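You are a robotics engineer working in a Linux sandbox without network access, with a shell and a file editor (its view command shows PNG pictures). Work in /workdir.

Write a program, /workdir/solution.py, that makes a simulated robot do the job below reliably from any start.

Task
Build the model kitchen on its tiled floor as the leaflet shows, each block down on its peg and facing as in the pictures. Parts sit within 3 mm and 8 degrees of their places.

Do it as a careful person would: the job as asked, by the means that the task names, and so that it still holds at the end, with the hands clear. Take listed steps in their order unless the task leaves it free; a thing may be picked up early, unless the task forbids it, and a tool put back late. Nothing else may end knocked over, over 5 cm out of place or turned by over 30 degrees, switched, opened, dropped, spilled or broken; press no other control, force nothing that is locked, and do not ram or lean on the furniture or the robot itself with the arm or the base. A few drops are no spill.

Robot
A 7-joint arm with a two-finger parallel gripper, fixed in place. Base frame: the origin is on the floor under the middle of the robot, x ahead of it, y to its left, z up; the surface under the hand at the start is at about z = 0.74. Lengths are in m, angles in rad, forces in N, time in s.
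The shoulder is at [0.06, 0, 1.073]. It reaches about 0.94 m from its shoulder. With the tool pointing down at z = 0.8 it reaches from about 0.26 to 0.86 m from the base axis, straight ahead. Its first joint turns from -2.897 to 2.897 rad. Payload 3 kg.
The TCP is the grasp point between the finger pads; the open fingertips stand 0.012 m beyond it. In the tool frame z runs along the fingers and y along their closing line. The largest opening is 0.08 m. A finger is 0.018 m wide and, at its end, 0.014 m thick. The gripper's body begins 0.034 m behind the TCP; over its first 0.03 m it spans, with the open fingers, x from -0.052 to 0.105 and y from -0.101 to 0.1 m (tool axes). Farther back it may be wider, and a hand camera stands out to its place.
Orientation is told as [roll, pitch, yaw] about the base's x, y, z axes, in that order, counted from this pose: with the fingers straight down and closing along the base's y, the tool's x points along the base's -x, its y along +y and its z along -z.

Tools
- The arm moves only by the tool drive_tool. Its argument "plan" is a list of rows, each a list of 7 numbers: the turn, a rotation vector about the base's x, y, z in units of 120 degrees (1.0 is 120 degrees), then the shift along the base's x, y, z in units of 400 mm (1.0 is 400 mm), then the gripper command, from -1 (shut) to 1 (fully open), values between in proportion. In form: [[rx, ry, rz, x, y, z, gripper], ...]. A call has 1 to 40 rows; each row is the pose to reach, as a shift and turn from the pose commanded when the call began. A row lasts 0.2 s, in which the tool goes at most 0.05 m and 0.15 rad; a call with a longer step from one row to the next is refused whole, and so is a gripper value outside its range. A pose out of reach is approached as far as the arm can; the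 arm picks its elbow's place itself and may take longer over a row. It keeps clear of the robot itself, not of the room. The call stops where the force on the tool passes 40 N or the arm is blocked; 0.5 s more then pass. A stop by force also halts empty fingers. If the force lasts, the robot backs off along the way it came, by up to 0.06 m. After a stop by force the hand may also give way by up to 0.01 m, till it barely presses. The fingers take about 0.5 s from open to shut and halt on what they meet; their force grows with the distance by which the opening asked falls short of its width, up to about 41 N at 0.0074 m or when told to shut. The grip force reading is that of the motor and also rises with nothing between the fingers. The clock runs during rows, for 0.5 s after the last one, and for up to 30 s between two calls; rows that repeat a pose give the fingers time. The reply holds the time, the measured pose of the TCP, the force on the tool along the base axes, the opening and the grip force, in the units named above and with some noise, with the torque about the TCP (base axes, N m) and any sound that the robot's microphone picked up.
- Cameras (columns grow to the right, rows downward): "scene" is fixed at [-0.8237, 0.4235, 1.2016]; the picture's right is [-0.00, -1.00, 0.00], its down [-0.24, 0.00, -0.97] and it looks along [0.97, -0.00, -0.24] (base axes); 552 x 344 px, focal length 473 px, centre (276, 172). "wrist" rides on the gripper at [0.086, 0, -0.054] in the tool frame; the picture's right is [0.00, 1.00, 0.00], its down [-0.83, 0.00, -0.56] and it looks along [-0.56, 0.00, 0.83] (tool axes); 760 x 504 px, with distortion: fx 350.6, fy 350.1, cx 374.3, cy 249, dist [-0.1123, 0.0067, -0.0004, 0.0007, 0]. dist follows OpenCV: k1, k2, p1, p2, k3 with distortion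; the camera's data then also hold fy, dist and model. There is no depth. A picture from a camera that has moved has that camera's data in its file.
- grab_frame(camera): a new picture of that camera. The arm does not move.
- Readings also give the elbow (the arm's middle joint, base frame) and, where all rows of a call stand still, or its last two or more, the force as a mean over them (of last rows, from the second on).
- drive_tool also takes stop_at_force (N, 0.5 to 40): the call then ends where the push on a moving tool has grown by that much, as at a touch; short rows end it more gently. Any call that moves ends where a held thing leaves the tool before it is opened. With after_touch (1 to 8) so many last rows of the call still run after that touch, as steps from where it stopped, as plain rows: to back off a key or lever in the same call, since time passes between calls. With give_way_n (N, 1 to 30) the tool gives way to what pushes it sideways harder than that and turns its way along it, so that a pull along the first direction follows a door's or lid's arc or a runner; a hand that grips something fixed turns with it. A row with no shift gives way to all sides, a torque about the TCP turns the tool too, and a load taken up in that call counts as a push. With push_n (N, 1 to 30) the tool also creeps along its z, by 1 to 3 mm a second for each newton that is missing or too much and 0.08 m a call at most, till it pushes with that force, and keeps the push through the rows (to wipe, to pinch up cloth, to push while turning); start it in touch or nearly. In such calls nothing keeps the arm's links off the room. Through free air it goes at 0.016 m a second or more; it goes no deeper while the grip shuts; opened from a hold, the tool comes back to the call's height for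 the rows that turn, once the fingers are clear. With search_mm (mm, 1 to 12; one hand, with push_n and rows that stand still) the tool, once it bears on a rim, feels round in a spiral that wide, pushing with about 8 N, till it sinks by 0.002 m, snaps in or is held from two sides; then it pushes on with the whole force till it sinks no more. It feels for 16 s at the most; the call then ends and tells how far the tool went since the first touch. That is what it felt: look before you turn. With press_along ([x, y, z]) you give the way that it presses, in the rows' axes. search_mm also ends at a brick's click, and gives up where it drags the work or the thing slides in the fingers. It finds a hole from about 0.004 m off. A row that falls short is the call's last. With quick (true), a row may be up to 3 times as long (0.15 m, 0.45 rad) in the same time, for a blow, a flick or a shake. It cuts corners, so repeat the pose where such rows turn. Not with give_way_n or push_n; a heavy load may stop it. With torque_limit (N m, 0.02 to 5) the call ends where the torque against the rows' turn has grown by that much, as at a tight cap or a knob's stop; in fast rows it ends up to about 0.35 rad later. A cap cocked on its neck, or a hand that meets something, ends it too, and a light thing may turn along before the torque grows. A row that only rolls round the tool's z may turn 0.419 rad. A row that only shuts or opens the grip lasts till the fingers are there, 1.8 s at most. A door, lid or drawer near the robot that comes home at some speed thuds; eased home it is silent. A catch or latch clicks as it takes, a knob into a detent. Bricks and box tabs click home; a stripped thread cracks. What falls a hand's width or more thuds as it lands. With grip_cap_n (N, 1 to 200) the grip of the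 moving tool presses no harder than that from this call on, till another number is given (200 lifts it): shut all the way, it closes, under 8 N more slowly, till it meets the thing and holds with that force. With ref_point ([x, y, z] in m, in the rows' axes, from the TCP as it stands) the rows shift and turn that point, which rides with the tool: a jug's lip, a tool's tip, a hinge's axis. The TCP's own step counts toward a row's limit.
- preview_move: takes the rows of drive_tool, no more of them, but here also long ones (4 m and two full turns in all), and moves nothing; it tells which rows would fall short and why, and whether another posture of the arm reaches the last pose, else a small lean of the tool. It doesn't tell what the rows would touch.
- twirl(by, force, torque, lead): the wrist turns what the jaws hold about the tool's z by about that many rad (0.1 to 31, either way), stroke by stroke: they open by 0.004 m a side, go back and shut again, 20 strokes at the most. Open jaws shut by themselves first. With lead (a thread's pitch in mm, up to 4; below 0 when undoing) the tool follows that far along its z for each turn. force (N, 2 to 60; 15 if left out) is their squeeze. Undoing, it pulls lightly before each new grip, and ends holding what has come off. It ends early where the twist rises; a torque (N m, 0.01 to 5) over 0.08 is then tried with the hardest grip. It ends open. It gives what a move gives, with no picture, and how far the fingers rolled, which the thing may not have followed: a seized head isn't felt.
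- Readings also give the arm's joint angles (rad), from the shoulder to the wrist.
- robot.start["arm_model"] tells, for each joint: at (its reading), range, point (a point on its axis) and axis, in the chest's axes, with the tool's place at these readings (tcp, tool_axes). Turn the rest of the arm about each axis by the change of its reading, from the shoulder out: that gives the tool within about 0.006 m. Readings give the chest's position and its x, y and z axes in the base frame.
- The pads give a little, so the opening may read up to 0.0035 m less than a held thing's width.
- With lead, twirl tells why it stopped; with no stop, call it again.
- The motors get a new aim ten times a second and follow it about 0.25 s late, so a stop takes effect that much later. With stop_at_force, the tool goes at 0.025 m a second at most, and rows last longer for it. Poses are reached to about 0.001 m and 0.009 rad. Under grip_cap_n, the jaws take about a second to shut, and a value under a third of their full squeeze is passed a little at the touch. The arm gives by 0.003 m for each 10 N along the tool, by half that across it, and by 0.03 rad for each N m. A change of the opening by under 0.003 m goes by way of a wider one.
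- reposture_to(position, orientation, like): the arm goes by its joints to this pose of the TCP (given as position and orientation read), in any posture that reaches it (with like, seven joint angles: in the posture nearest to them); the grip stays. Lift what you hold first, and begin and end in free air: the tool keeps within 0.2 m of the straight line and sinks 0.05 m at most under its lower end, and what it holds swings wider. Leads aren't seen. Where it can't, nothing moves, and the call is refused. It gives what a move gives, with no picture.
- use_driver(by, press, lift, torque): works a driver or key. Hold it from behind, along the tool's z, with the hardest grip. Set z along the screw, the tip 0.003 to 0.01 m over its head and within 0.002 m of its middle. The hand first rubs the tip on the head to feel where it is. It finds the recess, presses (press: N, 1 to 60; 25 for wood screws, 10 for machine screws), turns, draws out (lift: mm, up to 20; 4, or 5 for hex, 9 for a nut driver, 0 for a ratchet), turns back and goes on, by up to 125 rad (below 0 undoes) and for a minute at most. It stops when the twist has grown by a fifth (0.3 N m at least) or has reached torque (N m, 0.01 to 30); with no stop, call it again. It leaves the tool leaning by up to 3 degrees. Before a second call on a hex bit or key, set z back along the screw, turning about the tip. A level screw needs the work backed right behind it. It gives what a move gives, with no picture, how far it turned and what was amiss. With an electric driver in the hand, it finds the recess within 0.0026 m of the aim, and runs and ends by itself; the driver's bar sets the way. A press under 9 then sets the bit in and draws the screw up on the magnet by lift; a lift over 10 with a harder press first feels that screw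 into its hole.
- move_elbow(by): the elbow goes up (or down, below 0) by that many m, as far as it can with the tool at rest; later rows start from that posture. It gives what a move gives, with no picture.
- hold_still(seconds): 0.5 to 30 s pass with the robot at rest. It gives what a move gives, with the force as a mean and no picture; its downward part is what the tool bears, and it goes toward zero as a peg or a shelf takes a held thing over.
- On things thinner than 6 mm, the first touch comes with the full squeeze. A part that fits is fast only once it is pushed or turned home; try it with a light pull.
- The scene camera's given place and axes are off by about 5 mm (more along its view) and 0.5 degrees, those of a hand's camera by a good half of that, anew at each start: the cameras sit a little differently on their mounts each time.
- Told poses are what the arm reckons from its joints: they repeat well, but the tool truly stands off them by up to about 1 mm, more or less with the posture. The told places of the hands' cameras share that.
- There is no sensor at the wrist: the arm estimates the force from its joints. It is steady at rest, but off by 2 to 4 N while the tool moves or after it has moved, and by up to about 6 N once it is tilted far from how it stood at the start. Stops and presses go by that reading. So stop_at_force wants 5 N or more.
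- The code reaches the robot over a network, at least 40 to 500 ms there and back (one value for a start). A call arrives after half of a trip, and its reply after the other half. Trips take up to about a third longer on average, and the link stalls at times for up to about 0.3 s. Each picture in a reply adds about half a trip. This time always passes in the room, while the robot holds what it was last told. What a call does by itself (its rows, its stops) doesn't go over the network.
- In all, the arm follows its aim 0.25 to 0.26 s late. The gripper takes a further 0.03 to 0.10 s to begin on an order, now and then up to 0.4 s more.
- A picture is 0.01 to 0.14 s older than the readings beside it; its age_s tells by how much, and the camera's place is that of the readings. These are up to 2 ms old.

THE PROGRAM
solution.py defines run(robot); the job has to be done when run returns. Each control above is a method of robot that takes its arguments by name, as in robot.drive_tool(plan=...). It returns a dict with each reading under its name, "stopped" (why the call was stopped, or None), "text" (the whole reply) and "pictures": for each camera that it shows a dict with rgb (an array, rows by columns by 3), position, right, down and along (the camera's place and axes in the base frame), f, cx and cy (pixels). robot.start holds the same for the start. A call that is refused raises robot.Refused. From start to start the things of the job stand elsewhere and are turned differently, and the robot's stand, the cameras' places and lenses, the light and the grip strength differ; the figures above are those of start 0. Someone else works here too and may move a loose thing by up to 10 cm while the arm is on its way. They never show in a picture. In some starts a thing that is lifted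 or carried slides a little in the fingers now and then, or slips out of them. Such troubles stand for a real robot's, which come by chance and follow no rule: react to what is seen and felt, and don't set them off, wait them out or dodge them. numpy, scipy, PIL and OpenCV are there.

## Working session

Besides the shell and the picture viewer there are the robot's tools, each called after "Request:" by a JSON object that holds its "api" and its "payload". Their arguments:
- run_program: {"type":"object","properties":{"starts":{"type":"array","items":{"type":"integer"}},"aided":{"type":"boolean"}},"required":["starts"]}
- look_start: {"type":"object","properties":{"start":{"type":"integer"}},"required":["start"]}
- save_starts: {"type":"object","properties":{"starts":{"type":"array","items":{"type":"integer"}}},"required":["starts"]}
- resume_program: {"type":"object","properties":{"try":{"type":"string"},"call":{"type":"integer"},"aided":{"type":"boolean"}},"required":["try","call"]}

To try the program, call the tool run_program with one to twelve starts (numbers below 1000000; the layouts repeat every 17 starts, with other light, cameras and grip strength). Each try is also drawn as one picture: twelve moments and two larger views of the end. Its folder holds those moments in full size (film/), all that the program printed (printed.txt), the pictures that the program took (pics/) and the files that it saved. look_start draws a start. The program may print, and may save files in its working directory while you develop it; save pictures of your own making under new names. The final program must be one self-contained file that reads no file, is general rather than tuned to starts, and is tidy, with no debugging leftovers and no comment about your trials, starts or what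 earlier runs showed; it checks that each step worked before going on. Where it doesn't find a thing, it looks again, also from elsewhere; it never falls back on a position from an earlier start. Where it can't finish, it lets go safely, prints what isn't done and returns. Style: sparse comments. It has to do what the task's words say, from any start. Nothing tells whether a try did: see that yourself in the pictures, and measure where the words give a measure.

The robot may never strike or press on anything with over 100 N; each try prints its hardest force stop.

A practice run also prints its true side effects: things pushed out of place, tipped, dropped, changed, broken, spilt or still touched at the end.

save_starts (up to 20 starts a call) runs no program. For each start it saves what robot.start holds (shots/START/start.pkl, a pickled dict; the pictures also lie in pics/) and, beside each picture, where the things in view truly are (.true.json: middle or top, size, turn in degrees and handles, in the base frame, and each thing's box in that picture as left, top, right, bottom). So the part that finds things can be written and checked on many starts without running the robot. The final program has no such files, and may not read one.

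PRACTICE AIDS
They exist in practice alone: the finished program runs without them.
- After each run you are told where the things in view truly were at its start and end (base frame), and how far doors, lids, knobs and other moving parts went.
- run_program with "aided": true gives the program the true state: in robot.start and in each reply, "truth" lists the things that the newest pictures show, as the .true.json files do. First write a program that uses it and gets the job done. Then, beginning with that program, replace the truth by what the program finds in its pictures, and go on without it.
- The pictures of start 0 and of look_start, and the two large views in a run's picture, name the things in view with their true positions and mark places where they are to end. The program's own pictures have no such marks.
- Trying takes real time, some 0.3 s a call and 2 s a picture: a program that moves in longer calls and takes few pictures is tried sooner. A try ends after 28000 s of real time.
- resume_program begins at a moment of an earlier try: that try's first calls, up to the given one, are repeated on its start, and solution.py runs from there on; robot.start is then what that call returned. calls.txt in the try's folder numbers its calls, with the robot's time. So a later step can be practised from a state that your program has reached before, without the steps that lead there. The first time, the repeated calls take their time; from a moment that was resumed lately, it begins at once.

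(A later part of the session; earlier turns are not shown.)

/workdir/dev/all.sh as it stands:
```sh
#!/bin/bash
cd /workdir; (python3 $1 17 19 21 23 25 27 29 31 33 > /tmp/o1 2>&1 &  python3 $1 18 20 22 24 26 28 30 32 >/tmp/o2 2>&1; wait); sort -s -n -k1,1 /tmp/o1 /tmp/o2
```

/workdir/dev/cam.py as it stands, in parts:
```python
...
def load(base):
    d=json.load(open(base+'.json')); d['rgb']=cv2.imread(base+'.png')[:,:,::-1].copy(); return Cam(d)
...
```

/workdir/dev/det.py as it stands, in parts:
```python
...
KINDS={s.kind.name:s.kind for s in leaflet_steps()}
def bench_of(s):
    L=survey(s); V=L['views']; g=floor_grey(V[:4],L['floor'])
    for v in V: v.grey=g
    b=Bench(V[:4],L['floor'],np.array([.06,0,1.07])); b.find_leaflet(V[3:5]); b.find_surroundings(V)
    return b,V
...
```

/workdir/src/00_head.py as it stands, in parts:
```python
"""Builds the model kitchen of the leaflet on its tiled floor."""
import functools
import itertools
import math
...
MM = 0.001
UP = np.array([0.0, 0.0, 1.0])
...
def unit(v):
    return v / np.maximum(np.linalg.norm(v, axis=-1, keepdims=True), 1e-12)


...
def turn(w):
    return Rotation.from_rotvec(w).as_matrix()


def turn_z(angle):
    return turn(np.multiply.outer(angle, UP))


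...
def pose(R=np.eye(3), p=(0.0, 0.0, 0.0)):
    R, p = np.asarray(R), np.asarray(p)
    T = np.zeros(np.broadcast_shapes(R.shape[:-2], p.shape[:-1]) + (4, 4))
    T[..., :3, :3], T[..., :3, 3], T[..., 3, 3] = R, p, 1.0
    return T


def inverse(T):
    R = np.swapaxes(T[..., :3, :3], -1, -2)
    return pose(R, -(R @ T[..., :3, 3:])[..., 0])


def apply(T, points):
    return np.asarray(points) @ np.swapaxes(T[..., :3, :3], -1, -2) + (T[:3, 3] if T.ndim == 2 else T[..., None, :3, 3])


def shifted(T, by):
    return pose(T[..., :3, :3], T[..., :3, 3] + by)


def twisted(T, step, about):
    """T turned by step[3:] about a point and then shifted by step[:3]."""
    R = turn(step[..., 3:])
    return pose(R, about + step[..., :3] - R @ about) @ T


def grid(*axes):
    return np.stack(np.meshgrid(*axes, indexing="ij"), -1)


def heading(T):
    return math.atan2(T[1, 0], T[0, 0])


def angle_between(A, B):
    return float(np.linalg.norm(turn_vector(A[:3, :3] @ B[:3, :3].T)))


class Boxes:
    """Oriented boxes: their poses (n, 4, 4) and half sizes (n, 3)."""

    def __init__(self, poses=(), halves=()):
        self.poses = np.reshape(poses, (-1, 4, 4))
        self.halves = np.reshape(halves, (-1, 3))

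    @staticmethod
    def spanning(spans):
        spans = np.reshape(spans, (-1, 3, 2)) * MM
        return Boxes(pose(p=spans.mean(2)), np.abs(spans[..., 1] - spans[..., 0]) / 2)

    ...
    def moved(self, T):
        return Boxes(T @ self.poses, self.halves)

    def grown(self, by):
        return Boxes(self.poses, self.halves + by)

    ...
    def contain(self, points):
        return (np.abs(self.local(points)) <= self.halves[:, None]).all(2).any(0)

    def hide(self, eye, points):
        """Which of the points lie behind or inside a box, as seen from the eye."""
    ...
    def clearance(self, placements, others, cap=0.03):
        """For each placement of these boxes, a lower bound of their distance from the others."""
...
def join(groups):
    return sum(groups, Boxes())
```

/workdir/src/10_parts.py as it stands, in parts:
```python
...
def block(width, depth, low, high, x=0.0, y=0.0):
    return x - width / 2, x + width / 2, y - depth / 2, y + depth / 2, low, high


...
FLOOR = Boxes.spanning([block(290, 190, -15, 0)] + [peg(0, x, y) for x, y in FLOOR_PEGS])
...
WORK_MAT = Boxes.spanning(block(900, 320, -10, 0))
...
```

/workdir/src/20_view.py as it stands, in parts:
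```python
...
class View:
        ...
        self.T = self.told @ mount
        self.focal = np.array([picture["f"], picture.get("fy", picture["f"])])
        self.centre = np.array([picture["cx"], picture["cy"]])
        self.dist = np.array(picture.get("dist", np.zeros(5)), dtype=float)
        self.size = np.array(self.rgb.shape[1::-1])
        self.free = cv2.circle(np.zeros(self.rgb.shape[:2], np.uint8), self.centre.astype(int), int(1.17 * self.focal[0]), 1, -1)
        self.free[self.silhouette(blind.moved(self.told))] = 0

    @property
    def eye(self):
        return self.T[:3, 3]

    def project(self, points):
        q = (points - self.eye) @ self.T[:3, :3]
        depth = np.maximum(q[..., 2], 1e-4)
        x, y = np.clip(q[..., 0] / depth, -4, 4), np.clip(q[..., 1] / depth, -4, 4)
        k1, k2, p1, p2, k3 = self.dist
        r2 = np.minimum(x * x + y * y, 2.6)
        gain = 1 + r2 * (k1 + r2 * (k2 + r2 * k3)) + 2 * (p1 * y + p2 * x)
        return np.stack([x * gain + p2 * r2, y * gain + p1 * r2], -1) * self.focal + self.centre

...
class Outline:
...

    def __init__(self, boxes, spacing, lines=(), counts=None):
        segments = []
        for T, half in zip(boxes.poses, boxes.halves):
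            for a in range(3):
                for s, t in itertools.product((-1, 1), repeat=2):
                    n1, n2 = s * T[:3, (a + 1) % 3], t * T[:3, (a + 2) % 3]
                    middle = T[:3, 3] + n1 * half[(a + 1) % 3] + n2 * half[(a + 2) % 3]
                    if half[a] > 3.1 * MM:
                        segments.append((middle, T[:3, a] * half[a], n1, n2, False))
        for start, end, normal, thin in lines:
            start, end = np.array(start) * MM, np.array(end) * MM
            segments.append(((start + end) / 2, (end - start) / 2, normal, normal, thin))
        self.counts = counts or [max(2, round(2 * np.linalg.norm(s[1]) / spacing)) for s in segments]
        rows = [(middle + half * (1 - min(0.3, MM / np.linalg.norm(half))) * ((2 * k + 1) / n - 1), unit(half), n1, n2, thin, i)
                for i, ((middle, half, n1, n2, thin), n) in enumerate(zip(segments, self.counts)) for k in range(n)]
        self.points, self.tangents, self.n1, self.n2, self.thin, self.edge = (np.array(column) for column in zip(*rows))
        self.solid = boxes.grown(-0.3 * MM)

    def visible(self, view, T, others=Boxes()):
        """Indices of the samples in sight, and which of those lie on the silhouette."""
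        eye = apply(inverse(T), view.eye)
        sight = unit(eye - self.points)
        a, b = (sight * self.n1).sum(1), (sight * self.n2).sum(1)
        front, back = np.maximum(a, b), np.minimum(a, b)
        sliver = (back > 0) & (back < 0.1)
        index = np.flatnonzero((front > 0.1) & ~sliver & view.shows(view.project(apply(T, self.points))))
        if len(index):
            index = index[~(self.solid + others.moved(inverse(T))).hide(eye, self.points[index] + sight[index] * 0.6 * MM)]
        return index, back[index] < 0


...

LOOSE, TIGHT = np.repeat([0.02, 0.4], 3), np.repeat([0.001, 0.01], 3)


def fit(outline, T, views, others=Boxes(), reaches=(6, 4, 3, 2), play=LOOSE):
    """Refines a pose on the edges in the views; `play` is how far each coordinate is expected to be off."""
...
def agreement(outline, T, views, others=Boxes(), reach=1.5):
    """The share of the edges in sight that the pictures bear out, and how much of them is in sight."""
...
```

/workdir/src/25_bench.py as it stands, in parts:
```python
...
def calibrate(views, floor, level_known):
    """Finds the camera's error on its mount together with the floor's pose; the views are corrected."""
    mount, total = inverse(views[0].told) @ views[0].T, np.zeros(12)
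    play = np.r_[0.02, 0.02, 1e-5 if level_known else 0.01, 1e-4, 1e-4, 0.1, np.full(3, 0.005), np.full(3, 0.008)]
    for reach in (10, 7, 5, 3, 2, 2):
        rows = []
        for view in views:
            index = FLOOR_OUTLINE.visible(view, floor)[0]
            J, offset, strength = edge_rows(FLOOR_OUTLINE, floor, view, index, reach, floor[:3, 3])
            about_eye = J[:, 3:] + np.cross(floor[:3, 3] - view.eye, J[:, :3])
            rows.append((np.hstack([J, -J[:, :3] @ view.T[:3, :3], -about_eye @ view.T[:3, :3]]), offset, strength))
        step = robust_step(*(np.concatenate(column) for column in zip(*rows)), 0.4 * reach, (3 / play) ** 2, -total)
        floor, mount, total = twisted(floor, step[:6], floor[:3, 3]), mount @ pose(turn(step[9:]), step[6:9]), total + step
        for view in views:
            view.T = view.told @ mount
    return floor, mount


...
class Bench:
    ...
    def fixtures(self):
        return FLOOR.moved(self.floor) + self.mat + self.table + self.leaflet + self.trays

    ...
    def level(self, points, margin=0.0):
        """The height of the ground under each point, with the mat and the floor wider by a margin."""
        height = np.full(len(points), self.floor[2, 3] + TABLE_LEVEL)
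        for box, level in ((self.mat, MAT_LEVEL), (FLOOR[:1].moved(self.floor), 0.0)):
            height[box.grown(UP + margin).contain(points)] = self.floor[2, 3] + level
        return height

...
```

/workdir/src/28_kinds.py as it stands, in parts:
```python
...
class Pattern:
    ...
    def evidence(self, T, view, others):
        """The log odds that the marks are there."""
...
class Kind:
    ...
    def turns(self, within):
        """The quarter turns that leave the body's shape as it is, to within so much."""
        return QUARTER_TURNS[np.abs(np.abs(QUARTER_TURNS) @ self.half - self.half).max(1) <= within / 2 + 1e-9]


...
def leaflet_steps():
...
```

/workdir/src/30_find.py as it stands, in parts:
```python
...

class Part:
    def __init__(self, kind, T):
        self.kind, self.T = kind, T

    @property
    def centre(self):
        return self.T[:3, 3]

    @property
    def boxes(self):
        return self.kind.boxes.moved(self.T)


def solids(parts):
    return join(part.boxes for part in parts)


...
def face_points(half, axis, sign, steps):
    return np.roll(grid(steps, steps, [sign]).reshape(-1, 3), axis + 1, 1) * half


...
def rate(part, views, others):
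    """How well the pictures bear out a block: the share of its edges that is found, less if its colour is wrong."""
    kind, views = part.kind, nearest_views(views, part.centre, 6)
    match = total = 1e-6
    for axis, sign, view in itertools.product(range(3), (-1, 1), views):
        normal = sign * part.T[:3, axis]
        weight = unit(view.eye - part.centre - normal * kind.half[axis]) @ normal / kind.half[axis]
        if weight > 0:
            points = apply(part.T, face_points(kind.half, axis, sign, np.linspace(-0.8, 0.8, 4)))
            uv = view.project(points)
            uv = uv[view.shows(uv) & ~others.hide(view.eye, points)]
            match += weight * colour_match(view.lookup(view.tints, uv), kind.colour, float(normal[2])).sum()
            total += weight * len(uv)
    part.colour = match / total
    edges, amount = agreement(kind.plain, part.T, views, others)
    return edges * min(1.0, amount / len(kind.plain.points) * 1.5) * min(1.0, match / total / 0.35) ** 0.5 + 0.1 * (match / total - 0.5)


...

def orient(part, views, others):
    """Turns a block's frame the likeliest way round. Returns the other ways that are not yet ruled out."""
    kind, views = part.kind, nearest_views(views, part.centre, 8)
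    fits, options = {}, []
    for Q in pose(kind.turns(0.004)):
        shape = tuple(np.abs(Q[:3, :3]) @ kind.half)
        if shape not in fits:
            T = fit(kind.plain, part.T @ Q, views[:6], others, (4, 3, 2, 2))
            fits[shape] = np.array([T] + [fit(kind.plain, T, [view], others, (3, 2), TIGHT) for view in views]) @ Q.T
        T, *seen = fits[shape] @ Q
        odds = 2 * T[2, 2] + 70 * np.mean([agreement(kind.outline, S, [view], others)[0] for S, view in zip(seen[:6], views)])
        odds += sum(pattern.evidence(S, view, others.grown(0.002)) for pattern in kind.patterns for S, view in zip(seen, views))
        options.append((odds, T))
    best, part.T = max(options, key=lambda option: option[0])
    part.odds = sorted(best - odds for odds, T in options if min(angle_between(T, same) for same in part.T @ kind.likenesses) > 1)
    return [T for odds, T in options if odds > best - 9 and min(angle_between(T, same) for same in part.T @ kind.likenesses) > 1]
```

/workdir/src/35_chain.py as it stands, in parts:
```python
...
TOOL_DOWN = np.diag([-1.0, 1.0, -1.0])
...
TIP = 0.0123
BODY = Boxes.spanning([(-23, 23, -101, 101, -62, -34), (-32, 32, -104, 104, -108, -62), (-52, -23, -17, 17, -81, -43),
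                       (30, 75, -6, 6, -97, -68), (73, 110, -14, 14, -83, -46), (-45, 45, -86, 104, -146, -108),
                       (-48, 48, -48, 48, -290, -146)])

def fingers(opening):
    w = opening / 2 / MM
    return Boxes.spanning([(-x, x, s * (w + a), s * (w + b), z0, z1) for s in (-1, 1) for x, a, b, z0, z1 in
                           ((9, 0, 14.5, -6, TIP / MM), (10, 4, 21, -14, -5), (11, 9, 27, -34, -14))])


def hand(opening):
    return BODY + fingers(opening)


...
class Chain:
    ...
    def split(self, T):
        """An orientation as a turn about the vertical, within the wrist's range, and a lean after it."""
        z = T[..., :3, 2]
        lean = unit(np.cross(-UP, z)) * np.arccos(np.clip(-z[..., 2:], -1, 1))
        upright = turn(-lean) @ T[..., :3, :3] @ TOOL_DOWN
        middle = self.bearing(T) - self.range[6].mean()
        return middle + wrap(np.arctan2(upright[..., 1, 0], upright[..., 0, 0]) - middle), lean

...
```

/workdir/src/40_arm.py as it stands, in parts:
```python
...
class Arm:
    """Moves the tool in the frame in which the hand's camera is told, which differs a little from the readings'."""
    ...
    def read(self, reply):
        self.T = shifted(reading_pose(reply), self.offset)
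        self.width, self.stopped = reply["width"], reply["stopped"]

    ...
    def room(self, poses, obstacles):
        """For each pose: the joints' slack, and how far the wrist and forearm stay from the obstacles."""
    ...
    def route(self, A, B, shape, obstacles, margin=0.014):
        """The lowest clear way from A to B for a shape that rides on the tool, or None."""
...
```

```bash
cd /workdir
python3 - <<'E'
def sub(p,a,b,n=1):
    s=open(p).read(); assert a in s,(p,a); open(p,'w').write(s.replace(a,b) if n==0 else s.replace(a,b,n))
sub('src/00_head.py','import functools\n','import collections\nimport copy\nimport functools\n')
sub('src/00_head.py','''def twisted(''','''def backed(T, by):
    return shifted(T, -by * T[..., :3, 2])


def twisted(''')
sub('src/00_head.py','''class Boxes:''','''def distance(A, B):
    return np.linalg.norm(A[..., :3, 3] - B[..., :3, 3], axis=-1)


class Boxes:''')
sub('src/20_view.py','''    def project(self, points):''','''    def within(self, frame):
        """The same picture, for points that are given in another frame."""
        view = copy.copy(self)
        view.T = inverse(frame) @ self.T
        return view

    def project(self, points):''')
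sub('src/20_view.py','''    def visible(self, view''','''    def near(self, point, radius):
        outline, kept = copy.copy(self), np.linalg.norm(self.points - point, axis=1) < radius
        for name in ("points", "tangents", "n1", "n2", "thin"):
            setattr(outline, name, getattr(self, name)[kept])
        return outline

    def visible(self, view''')
sub('src/20_view.py','''lines=(), counts=None):''','''lines=()):''')
s=open('src/20_view.py').read()
old=s[s.index("        self.counts = counts"):s.index("        self.solid = boxes")]
sub('src/20_view.py',old,'''        rows = []
        for middle, half, n1, n2, thin in segments:
            length = np.linalg.norm(half)
            n = max(2, round(2 * length / spacing))
            rows += [(middle + half * (1 - min(0.3, MM / length)) * ((2 * k + 1) / n - 1), half / length, n1, n2, thin) for k in range(n)]
        self.points, self.tangents, self.n1, self.n2, self.thin = (np.array(column) for column in zip(*rows))
''')
sub('src/20_view.py','''LOOSE, TIGHT = np.repeat([0.02, 0.4], 3), np.repeat([0.001, 0.01], 3)
''','''LOOSE, SNUG, TIGHT = np.repeat([0.02, 0.4], 3), np.repeat([0.003, 0.08], 3), np.repeat([0.001, 0.01], 3)
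SLIDING = np.array([1, 1, 0.01, 0.01, 0.01, 1])
''')
sub('src/35_chain.py','''def fingers(opening):
    w = opening / 2 / MM
    return Boxes.spanning([(-x, x, s * (w + a), s * (w + b), z0, z1)''','''def fingers(opening, travel=0.0):
    w = opening / 2 / MM
    return Boxes.spanning([(-x, x, s * (w + a), s * (w + b + travel / MM), z0, z1)''')
# parts and orientation
s=open('src/30_find.py').read()
old=s[s.index("class Part:"):s.index("    @property\n    def centre")]
sub('src/30_find.py',old,'''class Part:
    """A block. `ways` lists the turns of its frame that fit its shape, each with its log odds against the present one."""

    def __init__(self, kind, T):
        self.kind, self.T, self.slot = kind, T, None
        self.ways = [(0.0, Q) for Q in pose(kind.turns(0.004))]
        self.views, self.inspections, self.moves = [], 0, 0

    @property
    def rivals(self):
        """The other ways round that are not yet ruled out."""
        return [Q for odds, Q in self.ways if odds > -9 and min(angle_between(Q, same) for same in self.kind.likenesses) > 1]

''')
sub('src/30_find.py','    part.colour = match / total\n','')
s=open('src/30_find.py').read()
s=s[:s.index("def orient(")]+'''def orient(part, views, others, close):
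    """Weighs the ways in which a block may lie against further pictures, and turns its frame the likeliest way."""
    kind, fits, options = part.kind, {}, []
    for odds, Q in part.ways:
        shape = tuple(np.abs(Q[:3, :3]) @ kind.half)
        if shape not in fits:
            T = fit(kind.plain, part.T @ Q, part.views or views[:6], others, (6, 4, 3, 2), SNUG)
            fits[shape] = np.array([T] + [fit(kind.plain, T, [view], others, (3, 2), TIGHT) for view in views]) @ Q.T
        T, *seen = fits[shape] @ Q
        marks = sum(pattern.evidence(S, view, others.grown(0.002)) for pattern in kind.patterns for S, view in zip(seen, views))
        edges = [agreement(kind.outline, S, [view], others)[0] for S, view in zip(seen[:6], views)]
        options.append((odds + (marks + 25 * sum(edges) if close else 0.6 * marks + 5 * sum(edges) + T[2, 2]), Q, T))
    best, turned, part.T = max(options, key=lambda option: option[0])
    part.ways = [(odds - best, turned.T @ Q) for odds, Q, _ in options]


def refit(part, views, others, level):
    """Fits a block's pose afresh, flat on the ground unless the pictures say otherwise. Returns it and their agreement."""
    outline, reaches = part.kind.outline, (10, 7, 5, 3, 2)
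    free = fit(outline, part.T, views, others, reaches, SNUG)
    axis = np.abs(free[2, :3]).argmax()
    up = free[:3, axis] * np.sign(free[2, axis])
    R = turn(unit(np.cross(up, UP)) * math.acos(min(1.0, up[2]))) @ free[:3, :3]
    flat = fit(outline, pose(R, (*free[:2, 3], level + part.kind.half[axis])), views, others, reaches, SNUG * SLIDING)
    flat = fit(outline, flat, views, others, (2,), TIGHT * (1, 1, 0.3, 0.1, 0.1, 1))
    shares = [agreement(outline, T, views, others)[0] for T in (free, flat)]
    return (flat, shares[1]) if shares[1] > shares[0] - 0.06 else (free, shares[0])


class Scene:
    """What is known of the bench and the blocks on it. `unknown` is the space in which unseen blocks may stand."""

    def __init__(self):
        self.bench, self.unknown, self.parts, self.slots = None, Boxes(), [], leaflet_steps()

    def place(self, slot):
        return self.bench.floor @ slot.T

    def loose(self):
        return [part for part in self.parts if part.slot is None]

    def built(self):
        return [part for part in self.parts if part.slot is not None]

    def open_slots(self):
        return [slot for slot in self.slots if all(part.slot is not slot for part in self.parts)]

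    def missing(self):
        return list((collections.Counter(slot.kind for slot in self.slots) - collections.Counter(part.kind for part in self.parts)).elements())

    def others(self, part=None):
        return solids(other for other in self.parts if other is not part)

    def obstacles(self, without=None):
        return self.unknown + self.others(without) + (self.bench.fixtures() if self.bench else Boxes())

    def occluders(self, without=None):
        return self.bench.occluders() + self.others(without)

    def kitchen(self, before=None):
        """The blocks as they will stand when it is that slot's turn."""
        return join(slot.kind.boxes.moved(self.place(slot)) for slot in self.slots[:self.slots.index(before) if before else None])
'''
open('src/30_find.py','w').write(s)
E
cat > src/45_plan.py <<'E'


# ---------------------------------------------------------------- planning moves

GRASP = np.dtype([("pose", float, (4, 4)), ("width", float), ("contact", float), ("by_peg", bool)])
PAD = grid(np.linspace(-8, 8, 9), [0.0], np.linspace(-5, 11.3, 12)).reshape(-1, 3) * MM
STAND_OFF, FINGER_TRAVEL = 0.06, 0.003

Move = collections.namedtuple("Move", "cost part grasp goal slot")


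@functools.lru_cache(None)
def grasps_of(kind):
    """Tool poses in a block's frame, with the width between the pads and the share of a pad that touches."""
    found = []
    for axis, angle, flip in itertools.product(np.flatnonzero(kind.half < 0.0365), np.radians(np.arange(0, 360, 15)), (1, -1)):
        y, width = flip * np.eye(3)[axis], 2 * kind.half[axis]
        z = turn(y * angle) @ np.roll(y, 1)
        R = np.column_stack([np.cross(y, z), y, z])
        extent = np.abs(R.T) @ kind.half
        count = int(np.clip(extent[0] / 0.004, 4, 12))
        sideways, depths = np.linspace(-extent[0], extent[0], 2 * count + 1), np.arange(-extent[2] - 0.008, extent[2], 0.0005)
        poses = pose(R, grid(sideways, [0.0], depths)[:, 0] @ R.T)
        flat, far = poses.reshape(-1, 4, 4), np.abs(z) > 0.1
        tips = apply(flat, [(-0.009, 0, TIP), (0.009, 0, TIP)]) * np.sign(z)
        usable = (tips <= kind.half - 0.0016)[:, :, far].all((1, 2))
        usable[usable] = BODY.clearance(flat[usable], kind.boxes, 0.006) >= 0.006
        deepest = np.cumprod(usable.reshape(poses.shape[:2]), axis=1).sum(1) - 1
        chosen = np.concatenate([poses[deepest >= less, deepest[deepest >= less] - less] for less in (0, 12, 24)])
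        contact = kind.body.contain(apply(chosen, PAD).reshape(-1, 3)).reshape(len(chosen), len(PAD)).mean(1) if len(chosen) else []
        clear = fingers(width, FINGER_TRAVEL).clearance(chosen, kind.extras) > 0.0005 if len(chosen) else []
        found += [(T, width, share, False) for T, share, free in zip(chosen, contact, clear) if free and share > min(0.3, 20 * kind.half.max())]
    if kind is ISLAND:
        found += [(pose(turn_z(k * math.pi / 2) @ TOOL_DOWN, (kind.half + TIP) * UP), 0.014, 0.2, True) for k in range(4)]
    return np.rec.array(found, GRASP)


def crowding(tools, width, obstacles):
    """How tight it is for the hand to come to these poses, shut and lift; inf where it can't."""
    gaps = np.tile([0.015, 0.006], (len(tools), 1))
    free = np.ones(len(tools), bool)
    for back, lift in ((0, 0), (0.025, 0), (STAND_OFF, 0), (0, 0.025), (0, 0.05)):
        for k, (shape, least) in enumerate(((BODY, 0.003), (fingers(width, FINGER_TRAVEL), 0.0008))):
            if free.any():
                gaps[free, k] = np.minimum(gaps[free, k], shape.clearance(shifted(backed(tools[free], back), lift * UP), obstacles, 0.015))
                free &= gaps[:, k] > least
    return np.where(free, (1 - gaps / (0.015, 0.006)) ** 2 @ (2.0, 0.6), np.inf)


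def cheapest(costs, grasps, each):
    """The indices of the cheapest few grasps for every way that the hand may be turned."""
    order = np.argsort(costs)[:np.isfinite(costs).sum()]
    ways = np.rint(grasps.pose[order, :3, :3] * 50).reshape(-1, 9) @ np.sqrt(np.arange(2, 11)) + grasps.by_peg[order]
    return np.array([i for way in np.unique(ways) for i in order[ways == way][:each]], int)


class Planner:
    def __init__(self, arm, scene):
        self.arm, self.scene, self.failures = arm, scene, []

    def strain(self, tools, obstacles):
        """How near to its limits the arm comes at these poses and just before them; inf where it doesn't reach."""
        slack, gap = self.arm.room(np.concatenate([tools, backed(tools, STAND_OFF), shifted(tools, 0.04 * UP)]), obstacles)
        slack, gap = slack.reshape(3, -1).min(0), gap.reshape(3, -1).min(0)
        cost = np.where((slack > 0.04) & (gap > 0), np.maximum(1 - slack / 0.3, 0) ** 2, np.inf)
        for T in self.failures:
            cost += 1.5 * ((distance(tools, T) < 0.02) & (np.abs(tools[:, :3, :3] - T[:3, :3]).max((1, 2)) < 0.15))
        return cost

    def costs(self, kind, poses, grasps, obstacles, reach=True):
        """For each pose of a block and each grasp: the cost of taking the block from there, or of leaving it there."""
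        tools = poses[:, None] @ grasps.pose
        tilt = np.arccos(np.clip(-tools[..., 2, 2], -1, 1))
        lever = np.linalg.norm(tools[..., :2, 3] - poses[:, None, :2, 3], axis=2)
        cost = ((1 - grasps.contact) ** 2 + 0.8 * tilt ** 2 + 0.3 * (grasps.width > 0.065) + grasps.by_peg
                + (5 + 4e5 * kind.half.prod()) * lever / np.sqrt(grasps.contact))
        cost[tilt > np.where(grasps.by_peg, 0.06, 1.25)] = np.inf
        gaps = np.array([kind.boxes.clearance(shifted(poses, lift * UP), obstacles, 0.0) for lift in (0, 0.02, 0.05)])
        cost[gaps.min(0) < np.maximum(gaps[0], -0.004) - 0.004] = np.inf
        for width in np.unique(grasps.width):
            among = np.isfinite(cost) & (grasps.width == width)
            cost[among] += crowding(tools[among], width, obstacles)
        among = np.isfinite(cost)
        if reach and among.any():
            cost[among] += self.strain(tools[among], obstacles)
        return cost

    def slot_costs(self, slot, obstacles):
        """The poses that fill a slot, and the grasps' costs there; they are higher where the camera won't see the foot."""
        kind, grasps = slot.kind, grasps_of(slot.kind)
        goals = self.scene.place(slot) @ kind.likenesses
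        costs = self.costs(kind, goals, grasps, obstacles)
        rim = face_points(kind.half, 2, -1, np.linspace(-1, 1, 5))
        rim = apply(goals[0], rim + 0.001 * np.sign(rim) * (1, 1, -2) + 0.003 * UP)
        hiding = obstacles + kind.boxes.moved(goals[0])
        for goal, row in zip(goals, costs):
            chosen = cheapest(row, grasps, 8)
            seen = np.array([(~hiding.hide((goal @ grasps.pose[i] @ self.arm.camera)[:3, 3], rim)).sum() for i in chosen])
            row[np.setdiff1d(np.arange(len(row)), chosen)] += 1.0
            row[chosen] += np.maximum(1 - seen / 5, 0)
        return goals, costs

    def free_poses(self, part, R, obstacles, aims):
        """Poses on flat free ground, turned in many ways, for a block that is to lie as R has it."""
        bench, kind = self.scene.bench, part.kind
        places = apply(bench.frame, grid(np.arange(-0.6, 0.6, 0.01), np.arange(-0.15, 0.25, 0.01), [0.0]).reshape(-1, 3))
        places = places[bench.table.grown((-0.075, -0.075, 1)).contain(places)]
        away = np.linalg.norm((places - self.arm.chain.shoulder)[:, :2], axis=1)
        places, awkward = places[np.abs(away - 0.55) < 0.24], 20 * np.maximum(np.abs(away - 0.55) - 0.07, 0)[np.abs(away - 0.55) < 0.24] ** 2
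        half, ground, chosen = np.abs(R) @ kind.half, bench.level(places), []
        places[:, 2] = ground + half[2]
        raised = Boxes(pose(p=(0, 0, 0.02)), half + (0, 0, 0.018))
        standing = obstacles[~np.isin(obstacles.halves[:, 0], (FLOOR.halves[0, 0], WORK_MAT.halves[0, 0], bench.table.halves[0, 0]))]
        for yaw in heading(bench.floor) + np.arange(12) * math.pi / 6:
            poses = pose(turn_z(yaw), places)
            rim = apply(poses, face_points(half + 0.007, 2, 0, np.linspace(-1, 1, 4)))
            flat = (bench.level(rim.reshape(-1, 3)).reshape(len(poses), -1) == ground[:, None]).all(1)
            gap = np.full(len(poses), -1.0)
            gap[flat] = raised.clearance(poses[flat], standing, 0.07)
            for aim, pull in aims:
                cost = np.where(gap > 0.008, awkward - 12 * gap + pull * np.linalg.norm((places - aim)[:, :2], axis=1), np.inf)
                for _ in range(3):
                    k = cost.argmin()
                    if np.isfinite(cost[k]):
                        chosen.append(poses[k] @ pose(R))
                        cost[np.linalg.norm(places - places[k], axis=1) < 0.04 + 0.06 / pull ** 0.5] = np.inf
        return np.unique(np.reshape(chosen, (-1, 4, 4)), axis=0)

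    def set_aside(self, part, grasps, taking, R, keep_clear, aims, further):
        """The best move to a free place; `further` gives the cost of going on from each of such places."""
        obstacles = self.scene.obstacles(part)
        poses = self.free_poses(part, R, obstacles + keep_clear, aims)
        if not len(poses) or not len(grasps):
            return Move(np.inf, part, None, None, None)
        costs = taking + self.costs(part.kind, poses, grasps, obstacles) + 1.5 * distance(poses, part.T)[:, None]
        possible = np.isfinite(costs).any(1)
        if possible.any():
            costs[possible] += further(poses[possible])[:, None]
        i, j = np.unravel_index(costs.argmin(), costs.shape)
        return Move(costs[i, j], part, grasps[j], poses[i], None)

    def takings(self, part):
        return self.costs(part.kind, part.T[None], grasps_of(part.kind), self.scene.obstacles(part))[0]

    def staging(self, part, slot, taking, keep_clear=Boxes()):
        """The best move that stands a block up where it can be taken for its slot."""
        scene, kind, grasps = self.scene, part.kind, grasps_of(part.kind)
        goals, leaving = self.slot_costs(slot, scene.bench.fixtures() + scene.kitchen(slot))
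        first, last = cheapest(np.where(grasps.by_peg, np.inf, taking), grasps, 4), cheapest(leaving.min(0), grasps, 2)
        later, due = scene.obstacles(part) + scene.kitchen(slot), not len(keep_clear)

        def further(poses):
            carrying = distance(poses, goals[0])[:, None] * (1.5 + 25 * due * grasps.by_peg[last])
            return (self.costs(kind, poses, grasps[last], later) + leaving.min(0)[last] + carrying).min(1, initial=np.inf)

        aims = (part.centre, 1.5), (goals[0][:3, 3], 10.0 if due else 1.5)
        return self.set_aside(part, grasps[first], taking[first], np.eye(3), keep_clear + kind.body.moved(goals[0]), aims, further)

    def shifting(self, part, grasps, taking, keep_clear):
        """The best move to any roomy place, the more nearly upright the better."""
        kind, obstacles, moves = part.kind, self.scene.obstacles(part), []
        for up in np.vstack([np.eye(3), -np.eye(3)]):
            R = next(Q for Q in QUARTER_TURNS if Q[2] @ up > 0.5)
            half = np.abs(R) @ kind.half
            if up[2] > 0.5 or (half[2] < 3 * half.min() and kind not in (TAP, SCALE)) or up @ part.T[2, :3] > 0.7:
                def further(poses):
                    return 3 * (1 - up[2]) - 40 * kind.body.clearance(shifted(poses, 0.03 * UP), obstacles, 0.03)
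                moves.append(self.set_aside(part, grasps, taking, R, keep_clear, [(part.centre, 0.5)], further))
        return min(moves, key=lambda move: move.cost)

    def aside(self, part, keep_clear, depth=2):
        """A move that takes a block out of the way, or else one that frees it."""
        taking, grasps = self.takings(part), grasps_of(part.kind)
        if not np.isfinite(taking).any():
            return self.freeing(part, part.T, depth - 1) if depth else None
        slot = [slot for slot in self.scene.open_slots() if slot.kind is part.kind][0]
        keep_clear = keep_clear + self.scene.kitchen().grown(0.03)
        move = self.staging(part, slot, taking, keep_clear)
        if not np.isfinite(move.cost):
            first = cheapest(np.where(grasps.by_peg, np.inf, taking), grasps, 4)
            move = self.shifting(part, grasps[first], taking[first], keep_clear + part.kind.body.moved(part.T).grown(0.02))
        return move if np.isfinite(move.cost) else None

    def freeing(self, part, T, depth=2):
        """A move of one of the loose blocks that keep the hand from this block at this pose."""
        scene, kind = self.scene, part.kind
        costs = self.costs(kind, T[None], grasps_of(kind), scene.bench.fixtures() + solids(scene.built()))[0]
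        chosen = cheapest(costs, grasps_of(kind), 6)
        near = [other for other in scene.loose() if other is not part and distance(other.T, T) < 0.3]
        if not len(chosen) or not near:
            return None
        blocks = np.array([~np.isfinite(self.costs(kind, T[None], grasps_of(kind)[chosen], other.boxes, False)[0]) for other in near])
        order = np.argsort(costs[chosen] + 3 * blocks.sum(0))
        for k in dict.fromkeys(k for column in blocks.T[order] for k in np.flatnonzero(column)):
            move = self.aside(near[k], kind.body.moved(T).grown(0.1), depth)
            if move:
                return move
        return None

    def towards(self, part, slot):
        """The next move that brings a block into its slot or nearer to that, or None."""
        grasps, taking = grasps_of(part.kind), self.takings(part)
        goals, leaving = self.slot_costs(slot, self.scene.obstacles(part))
        if not np.isfinite(leaving).any():
            return self.freeing(part, goals[0])
        if not np.isfinite(taking).any():
            return self.freeing(part, part.T)
        costs = taking + leaving + distance(part.T, goals[0]) * (1.5 + 25 * grasps.by_peg)
        i, j = np.unravel_index(costs.argmin(), costs.shape)
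        move = Move(costs[i, j], part, grasps[j], goals[i], slot)
        if move.cost > leaving.min() + 3 + 2 * part.moves:
            staged = self.staging(part, slot, taking)
            if staged.cost + 1 + 2 * part.moves < move.cost:
                move = staged
        return move if np.isfinite(move.cost) else self.aside(part, Boxes())

    def endangered(self, part):
        """Whether the kitchen, as it grows, would keep the hand from this block."""
        scene = self.scene
        slot = [slot for slot in scene.open_slots() if slot.kind is part.kind][-1]
        if slot is scene.open_slots()[0] or distance(part.T, scene.bench.floor) > 0.35:
            return False
        now, later = (self.costs(part.kind, part.T[None], grasps_of(part.kind), scene.bench.fixtures() + kitchen).min()
                      for kitchen in (solids(scene.built()), scene.kitchen(slot)))
        return later > now + 2
E
cat > dev/plan.py <<'E'
exec(open('dev/det.py').read().split("if __name__")[0])
def scene_of(s):
    b,V=bench_of(s); sc=Scene(); sc.bench=b
    sc.parts=[Part(KINDS[n],T) for n,T in pickle.load(open(f'/tmp/ori{s}.pkl','rb'))]
    class R: start=pickle.load(open(f'/workdir/shots/{s%17}/start.pkl','rb'))
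    for p in sc.parts:
        if p.kind is SCALE or p.kind is CUPBOARD or (p.kind is TAP and s not in (30,33,20,32)):
            lev=b.level(p.centre[None])[0]; p.T=pose(turn_z(heading(p.T)),(*p.centre[:2],lev+p.kind.half[2])) if p.T[2,2]<.9 else p.T
    return sc,Arm(R)
def desc(sc,m):
    t0=m.part.T@m.grasp.pose; t1=m.goal@m.grasp.pose; f=apply(inverse(sc.bench.floor),m.goal[:3,3])*1000
    return f"{m.part.kind.name[:3]}{'' if m.slot else '>(%d,%d)'%tuple(f[:2])}{'P' if m.grasp.by_peg else ''}:{m.cost:.1f}/{math.degrees(math.acos(min(1,-t0[2,2]))):.0f}/{math.degrees(math.acos(min(1,-t1[2,2]))):.0f}"
if __name__=='__main__':
  for s in map(int,sys.argv[1:]):
    sc,arm=scene_of(s); P=Planner(arm,sc); t0=time.time(); o=[]; safe=set()
    for it in range(45):
        if not sc.open_slots(): break
        slot=sc.open_slots()[0]; m=None
        for p in sc.loose():
            if id(p.T) not in safe:
                if P.endangered(p):
                    m=P.aside(p,Boxes()); o.append('!'+p.kind.name[:3])
                    if m: break
                safe.add(id(p.T))
        if not m:
            for p in sorted([p for p in sc.loose() if p.kind is slot.kind],key=lambda p:distance(p.T,sc.place(slot))-p.moves):
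                m=P.towards(p,slot)
                if m: break
        if not m: o.append('STUCK '+slot.kind.name); break
        o.append(desc(sc,m))
        G=m.grasp.pose; obs=sc.obstacles(m.part)
        a=backed(m.part.T@G,STAND_OFF)
        if arm.route(arm.T,a,hand(m.grasp.width+.006),sc.obstacles()) is None: o.append('NOROUTE1')
        if arm.route(shifted(m.part.T@G,.03*UP),shifted(m.goal@G,.018*UP),hand(m.grasp.width)+m.part.kind.boxes.moved(inverse(G)),obs) is None: o.append('NOROUTE2')
        arm.T=backed(m.goal@G,STAND_OFF)
        m.part.T,m.part.slot=m.goal,m.slot; m.part.moves+=1
    print(s,f'{time.time()-t0:.0f}s',' '.join(o),flush=True)
E
python3 - <<'E'
exec(open('dev/det.py').read().split("if __name__")[0])
for k in KINDS.values():
    t=time.time(); g=grasps_of(k); print(k.name,len(g),f'{time.time()-t:.1f}s',np.unique(g.width),g.contact.max().round(2))
E
time python3 dev/plan.py 17
```

```text
wide drawer 4404 1.8s [0.04  0.052 0.072] 1.0
low drawer 2336 0.7s [0.033 0.04 ] 1.0
hob 1488 0.9s [0.01  0.04  0.072] 1.0
splashback 2128 0.9s [0.014 0.034 0.072] 1.0
hood 2098 0.7s [0.022 0.036 0.058] 1.0
oven 3744 1.3s [0.04 0.07] 1.0
coffee machine 3744 1.2s [0.04 0.07] 1.0
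cupboard 3920 0.5s [0.04  0.044] 1.0
fridge 4048 1.8s [0.04] 1.0
larder 4048 1.7s [0.04] 1.0
island unit 3644 1.1s [0.014 0.046 0.05  0.051] 1.0
island top 1863 3.1s [0.01  0.053] 1.0
tap 342 0.2s [0.0137] 0.52
scale 304 0.2s [0.024] 0.56
17 35s !isl isl>(268,90):6.7/2/0 wid:0.7/0/0 low:1.2/2/15 low:0.6/15/15 hob:2.0/17/0 spl:2.5/30/30 hoo:0.7/1/0 ove:1.3/15/15 cof:0.7/15/15 cup:0.8/30/30 cup:0.8/0/0 fri:1.8/0/0 lar:0.7/0/0 lar:0.6/15/15 isl>(189,-69):0.6/15/15 isl:0.4/0/0 isl>(-200,-49):9.6/16/30 islP:8.1/0/0 isl:1.6/14/0 isl:4.8/0/0 tap:1.9/0/0 STUCK scale
real	0m37.358s
user	0m36.978s
sys	0m0.137s
```

```bash
cd /workdir; time dev/all.sh dev/plan.py
```

```text
17 37s !isl isl>(268,90):6.7/2/0 wid:0.7/0/0 low:1.2/2/15 low:0.6/15/15 hob:2.0/17/0 spl:2.5/30/30 hoo:0.7/1/0 ove:1.3/15/15 cof:0.7/15/15 cup:0.8/30/30 cup:0.8/0/0 fri:1.8/0/0 lar:0.7/0/0 lar:0.6/15/15 isl>(189,-69):0.6/15/15 isl:0.4/0/0 isl>(-200,-49):9.6/16/30 islP:8.1/0/0 isl:1.6/14/0 isl:4.8/0/0 tap:1.9/0/0 STUCK scale
18 44s !isl isl>(-589,-69):7.8/15/15 wid:0.4/0/0 low:1.0/1/15 low:2.2/23/15 cup>(-249,10):0.6/0/0 hob:2.3/0/0 spl:0.3/1/0 hoo:0.6/14/0 ove:1.0/15/15 cof:1.1/15/15 cup:0.4/0/0 cup:0.5/0/0 fri:0.5/0/0 lar>(150,160):1.1/30/30 lar:0.4/0/0 lar:0.3/0/0 isl:0.7/0/0 isl>(30,-9):6.5/15/15 islP:5.8/0/0 isl>(300,-29):1.6/4/15 isl:1.3/0/0 isl:4.6/0/0 STUCK tap
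19 25s wid>(-537,-79):2.6/15/15 wid>(-57,10):3.1/30/60 wid:0.1/0/0 low:1.4/22/15 low:1.1/17/0 hob:2.0/1/0 spl:0.4/1/0 hoo:0.7/0/0 ove:1.9/14/30 cof:2.2/1/0 cup:0.5/0/0 cup:0.8/15/15 fri>(-267,0):3.2/15/15 fri:2.9/30/60 lar:0.6/0/0 lar:0.3/0/0 isl:0.5/1/0 isl>(32,-9):6.9/0/0 islP:6.0/0/0 isl:1.8/0/0 STUCK island top
20 70s !isl isl>(251,-39):6.9/2/0 wid:1.0/22/15 low:0.8/1/0 low:2.0/15/15 hob:3.0/13/0 spl:0.5/1/0 hoo>(-338,140):2.7/1/0 hoo>(-258,-29):2.4/15/15 hoo>(-338,130):2.4/15/15 hoo>(-248,-29):2.4/0/0 hoo>(-348,-79):2.1/0/0 hoo>(-498,-79):2.2/0/0 hoo>(-598,-79):2.1/0/0 hoo>(-408,-89):3.4/30/60 hoo:0.7/0/0 ove:3.1/15/15 cof>(81,-9):3.0/45/45 cof:0.9/15/15 cup:0.3/0/0 cup:0.9/15/15 fri:0.7/0/0 lar:1.6/0/0 lar:0.5/0/0 isl>(251,100):1.0/15/15 isl:0.7/0/0 isl>(-178,-39):9.2/30/30 islP:8.2/0/0 isl>(411,-49):1.6/0/0 isl:1.6/0/0 isl:4.3/0/0 tap>(381,20):3.0/0/0 tap>(291,-29):3.0/0/0 tap>(121,-39):6.4/30/60 tap:2.2/15/15 STUCK scale
21 61s !isl isl>(240,-39):6.0/2/0 wid:0.5/0/0 low:1.1/0/0 low:1.5/15/15 hob:3.1/10/15 ove>(-259,50):2.9/27/45 spl>(-519,-79):3.8/15/15 spl>(-389,80):3.4/0/0 spl>(-539,30):3.3/0/0 spl>(-519,-89):5.3/45/45 spl:1.0/15/15 hoo:0.4/0/0 ove:1.4/15/15 cof:1.4/15/15 cup:0.4/0/0 cup:1.6/30/30 fri>(540,-89):2.4/0/0 fri>(540,-89):2.4/30/60 fri:1.0/0/0 lar>(120,170):1.7/7/45 lar:0.5/15/15 isl>(390,40):0.8/1/0 isl>(170,160):1.0/16/15 lar>(510,-89):4.9/30/30 lar:3.0/30/60 isl:0.6/15/15 isl>(30,-9):6.5/15/15 islP:5.7/0/0 isl:1.4/0/0 isl:4.2/0/0 tap>(220,100):4.3/12/15 tap:1.6/0/0 STUCK scale
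22 21s !isl isl>(-561,-89):7.5/2/0 wid:0.6/0/0 low>(-41,0):1.3/15/15 low:0.5/0/0 low:1.4/16/0 hob:2.5/15/15 spl:1.0/15/15 hoo:0.4/1/0 ove:1.7/15/15 cof>(-261,80):1.2/15/15 cof:0.8/15/15 cup:1.1/15/15 cup:0.9/15/15 fri:0.7/0/0 lar:1.2/0/0 lar:0.4/0/0 isl:0.5/0/0 isl>(28,-9):6.8/1/0 islP:5.6/0/0 isl>(288,70):1.7/1/15 isl:1.3/0/0 isl:4.6/0/0 tap>(378,-19):4.4/14/15 tap:1.8/0/0 STUCK scale
23 22s wid:0.6/0/0 low:1.7/14/15 cof>(177,-51):1.7/1/0 low:1.8/1/0 hob:2.0/8/15 spl:0.4/1/0 hoo:1.0/14/15 ove:0.7/15/15 cof:1.3/45/45 cup:0.5/0/0 cup:1.5/4/15 fri:0.7/15/15 lar:0.2/0/0 lar:0.7/15/15 isl:0.5/0/0 isl>(-141,-133):7.8/15/15 islP:7.3/0/0 isl>(-322,-54):1.7/3/15 isl:1.4/0/0 isl:5.2/2/0 tap:2.0/3/0 sca:1.5/3/0
24 26s !sca sca>(170,-79):4.0/15/15 !tap tap>(250,-9):4.6/16/15 wid:0.4/0/0 low>(-99,10):0.9/0/0 low:0.6/15/15 low>(90,-19):2.6/16/15 low:0.3/15/15 hob:2.0/0/0 spl:0.8/14/0 hoo:0.6/15/15 ove>(-329,80):4.2/30/30 ove>(-329,80):3.8/30/60 ove:0.9/15/15 cof:0.7/15/15 cup:0.5/0/0 cup:0.8/1/0 fri:0.7/0/0 lar:0.7/0/0 lar:0.5/0/0 isl:1.2/15/15 isl>(-209,-49):10.1/30/30 islP:8.4/0/0 isl:1.5/0/0 STUCK island top
25 24s wid:0.6/1/0 low:0.7/1/0 low:0.9/16/15 hob:1.8/2/0 spl>(-339,-29):3.3/0/0 spl:3.4/45/45 hoo:0.8/11/0 ove>(-359,70):2.2/15/15 ove:2.7/30/60 cof:1.1/15/15 cup:0.4/1/0 cup:1.9/2/0 fri:0.8/0/0 lar:0.6/1/0 lar:0.3/0/0 isl:0.6/1/0 isl>(30,-9):6.5/15/15 islP:5.8/0/0 isl:1.5/1/0 STUCK island top
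26 57s !isl isl>(-561,60):7.5/2/0 !sca sca>(238,160):3.9/12/15 wid:1.1/0/0 ove>(-221,80):0.8/0/0 low>(-41,150):1.0/1/0 low:0.6/0/0 low>(-331,-79):0.8/0/0 low:0.8/15/15 hob:1.8/1/0 spl>(-271,-49):3.8/15/15 spl>(-341,160):3.4/0/0 spl>(-291,-29):3.4/0/0 spl>(-321,130):3.3/0/0 spl>(-281,-29):3.3/0/0 spl>(-501,-79):3.4/0/0 spl:3.6/45/45 hoo:0.7/2/0 ove:0.7/15/15 cof:1.8/45/45 cup:0.4/15/15 cup:0.8/0/0 fri:0.7/0/0 lar:0.5/0/0 isl>(268,60):1.7/17/30 lar>(-261,90):5.2/30/30 lar>(-261,90):2.0/30/60 lar:0.6/0/0 isl:0.6/0/0 isl>(28,-9):6.1/15/15 islP:5.6/0/0 isl:1.4/1/0 isl:4.6/0/0 tap:2.5/6/0 sca:1.9/0/0
27 17s !isl isl>(-329,-20):6.4/2/0 wid:0.4/0/0 low:0.7/1/0 low:1.2/0/0 hob:2.4/2/0 spl:0.7/0/0 hoo:0.9/13/15 ove:1.8/30/30 cof:1.6/30/30 cup:0.3/0/0 cup:1.3/5/15 fri:0.8/15/15 lar>(99,170):1.5/13/45 lar:0.4/0/0 lar:1.0/15/15 isl:0.5/0/0 isl>(30,-9):6.5/15/15 islP:5.7/0/0 isl>(260,30):1.9/12/30 isl:1.3/0/0 isl:4.2/0/0 STUCK tap
28 24s wid:0.5/15/15 low:1.6/15/15 low:4.1/30/30 hob:2.5/1/0 spl:0.6/1/0 hoo:0.7/1/0 ove>(-91,20):2.1/15/15 ove:1.2/15/15 cof:2.8/30/30 cup:1.3/12/30 cup:0.8/0/0 fri>(578,-39):2.6/30/30 fri>(408,20):2.3/30/60 fri:0.7/0/0 lar:0.4/0/0 lar>(88,170):1.6/21/60 lar:0.2/0/0 isl:0.6/15/15 isl>(28,-9):6.2/15/15 islP:5.6/0/0 isl>(238,120):1.6/16/15 isl:1.3/0/0 STUCK island top
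29 17s !isl isl>(297,-79):6.6/2/0 wid:0.5/15/15 low:3.1/45/45 low:1.2/0/0 hob:2.0/1/0 spl:1.8/15/15 hoo:0.4/2/15 ove:1.7/15/15 cof:0.8/15/15 cup:1.3/0/0 cup:1.0/16/15 fri:0.5/0/0 lar:0.5/0/0 lar:0.5/15/15 isl>(247,50):0.7/15/15 isl:0.5/0/0 isl>(27,-9):6.3/15/15 islP:5.5/0/0 isl:1.5/0/0 isl:4.3/0/0 tap:2.3/4/0 sca:1.7/2/0
30 19s !isl isl>(540,-79):6.8/2/0 wid:0.4/1/0 low:0.7/1/0 low:1.0/1/0 hob:1.9/1/0 spl:0.6/0/0 hoo:1.8/15/15 ove>(-409,-69):1.2/44/45 ove:1.2/15/15 cof:2.3/14/15 cup:0.4/15/15 cup:1.5/1/0 fri:0.6/0/0 lar:0.5/0/0 lar:0.3/1/0 isl:1.0/15/15 isl>(30,-9):6.7/16/15 islP:5.8/0/0 isl:1.7/11/0 isl:4.6/0/0 STUCK tap
31 30s wid:0.5/15/15 low:1.0/16/15 low>(-220,80):1.8/34/30 low:1.8/15/15 hob:2.8/15/15 spl:0.6/0/0 hoo:0.6/1/0 ove:1.0/15/15 cof:2.2/30/30 cup:0.5/0/0 cup:2.8/31/30 isl>(289,60):0.9/16/15 fri>(549,-69):5.7/45/45 fri>(339,-29):2.9/15/15 fri>(-260,-29):3.4/15/15 fri>(-260,-29):2.1/30/60 fri:0.3/0/0 lar:0.6/15/15 lar:1.3/15/15 isl:0.6/0/0 isl>(29,-9):6.1/15/15 islP:5.7/0/0 isl:1.4/1/0 STUCK island top
32 22s !isl isl>(278,80):8.4/15/15 wid:1.2/15/15 low:2.2/31/30 low:0.7/13/15 hob:1.8/0/0 spl:1.3/1/0 hoo:0.7/1/0 ove:2.0/31/30 cof:0.7/15/15 cup:0.4/0/0 cup:1.0/15/15 fri:0.6/0/0 lar>(559,-79):3.7/30/30 lar:3.3/30/60 lar:0.5/0/0 isl:0.5/0/0 isl>(109,-39):9.2/13/0 islP:7.3/0/0 isl>(239,-49):1.4/1/0 isl:1.2/0/0 isl:4.4/0/0 STUCK tap
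33 40s !isl isl>(-560,-79):7.3/15/15 wid:0.4/0/0 low>(-200,120):0.7/0/0 low:0.7/15/15 low:2.3/1/0 hob:2.5/15/15 spl:0.6/1/0 hoo>(-120,170):2.4/16/15 hoo>(-240,150):2.1/0/0 hoo>(-190,-29):4.2/30/60 hoo:0.4/0/0 ove:0.9/15/15 cof:2.0/15/15 cup:0.7/16/0 cup:0.9/12/0 fri:1.4/15/15 lar:0.6/0/0 lar:0.5/0/0 isl>(-200,-49):0.9/15/15 isl:0.2/0/0 isl>(29,-9):6.9/15/15 islP:5.7/0/0 isl:1.4/0/0 isl:4.6/0/0 tap>(269,10):4.4/6/0 tap>(309,-89):2.4/30/60 tap:1.7/0/0 sca:2.3/13/15
real	4m51.746s
user	9m21.897s
sys	0m2.068s
```

```bash
cd /workdir; cat > /tmp/t.py <<'E'
exec(open('dev/plan.py').read().split("if __name__=='__main__':\n  for s in map(int,sys.argv[1:]):\n    sc")[0])
def upto(s,n):
    sc,arm=scene_of(s)
    for sl in sc.slots[:n]:
        p=[p for p in sc.loose() if p.kind is sl.kind][0]; p.T,p.slot=sc.place(sl),sl
    return sc,Planner(arm,sc)
for s,n in ((17,18),(18,17),(20,18),(19,16),(24,16),(25,16),(27,17)):
    sc,P=upto(s,n); sl=sc.slots[n]; p=[p for p in sc.loose() if p.kind is sl.kind][0]
    g=grasps_of(p.kind); L=inverse(sc.bench.floor)@p.T
    print(s,p.kind.name,'at',L[:3,3]*1000,L[2,:3],'take',P.takings(p).min(),P.costs(p.kind,p.T[None],g,sc.obstacles(p),False).min(),'leave',P.slot_costs(sl,sc.obstacles(p))[1].min(),P.costs(p.kind,sc.place(sl)[None],g,sc.obstacles(p),False).min(),
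      [p.kind.boxes.clearance(shifted(p.T,l*UP)[None],sc.obstacles(p),.01)[0].round(4) for l in (0,.02,.05)])
E
python3 /tmp/t.py
```

```text
17 scale at [269.8068 208.741  -20.4998] [ 0. -0.  1.] take inf inf leave 0.6484445759974289 0.6484445759974293 [np.float64(-0.0081), np.float64(0.01), np.float64(0.01)]
18 tap at [442.8125 103.1055  -8.6892] [0.0596 0.0353 0.9976] take inf 0.6640084928656236 leave 0.606606369445057 0.606606369445057 [np.float64(-0.0003), np.float64(0.01), np.float64(0.01)]
20 scale at [466.5717 113.8609 -20.5003] [0. 0. 1.] take inf inf leave 0.806250144295792 0.6484445541022672 [np.float64(-0.0011), np.float64(0.01), np.float64(0.01)]
19 island top at [-72.222  179.9234 -10.289 ] [0.0025 0.0392 0.9992] take inf inf leave 2.3661248463978 2.3661248463977973 [np.float64(-0.0015), np.float64(0.01), np.float64(0.01)]
24 island top at [  0.2131 158.0301  -8.9694] [0.0004 0.0396 0.9992] take inf inf leave 2.366125448999534 2.366125448999534 [np.float64(-0.0), np.float64(0.01), np.float64(0.01)]
25 island top at [ -0.391 157.92   -8.837] [0.0003 0.0349 0.9994] take inf inf leave 2.366125563099361 2.366125563099361 [np.float64(0.0002), np.float64(0.01), np.float64(0.01)]
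27 tap at [362.5367 223.6031 -18.0392] [-0.0922  0.1058  0.9901] take inf inf leave 0.6066064304214498 0.6066064304214498 [np.float64(-0.0003), np.float64(0.01), np.float64(0.01)]
```

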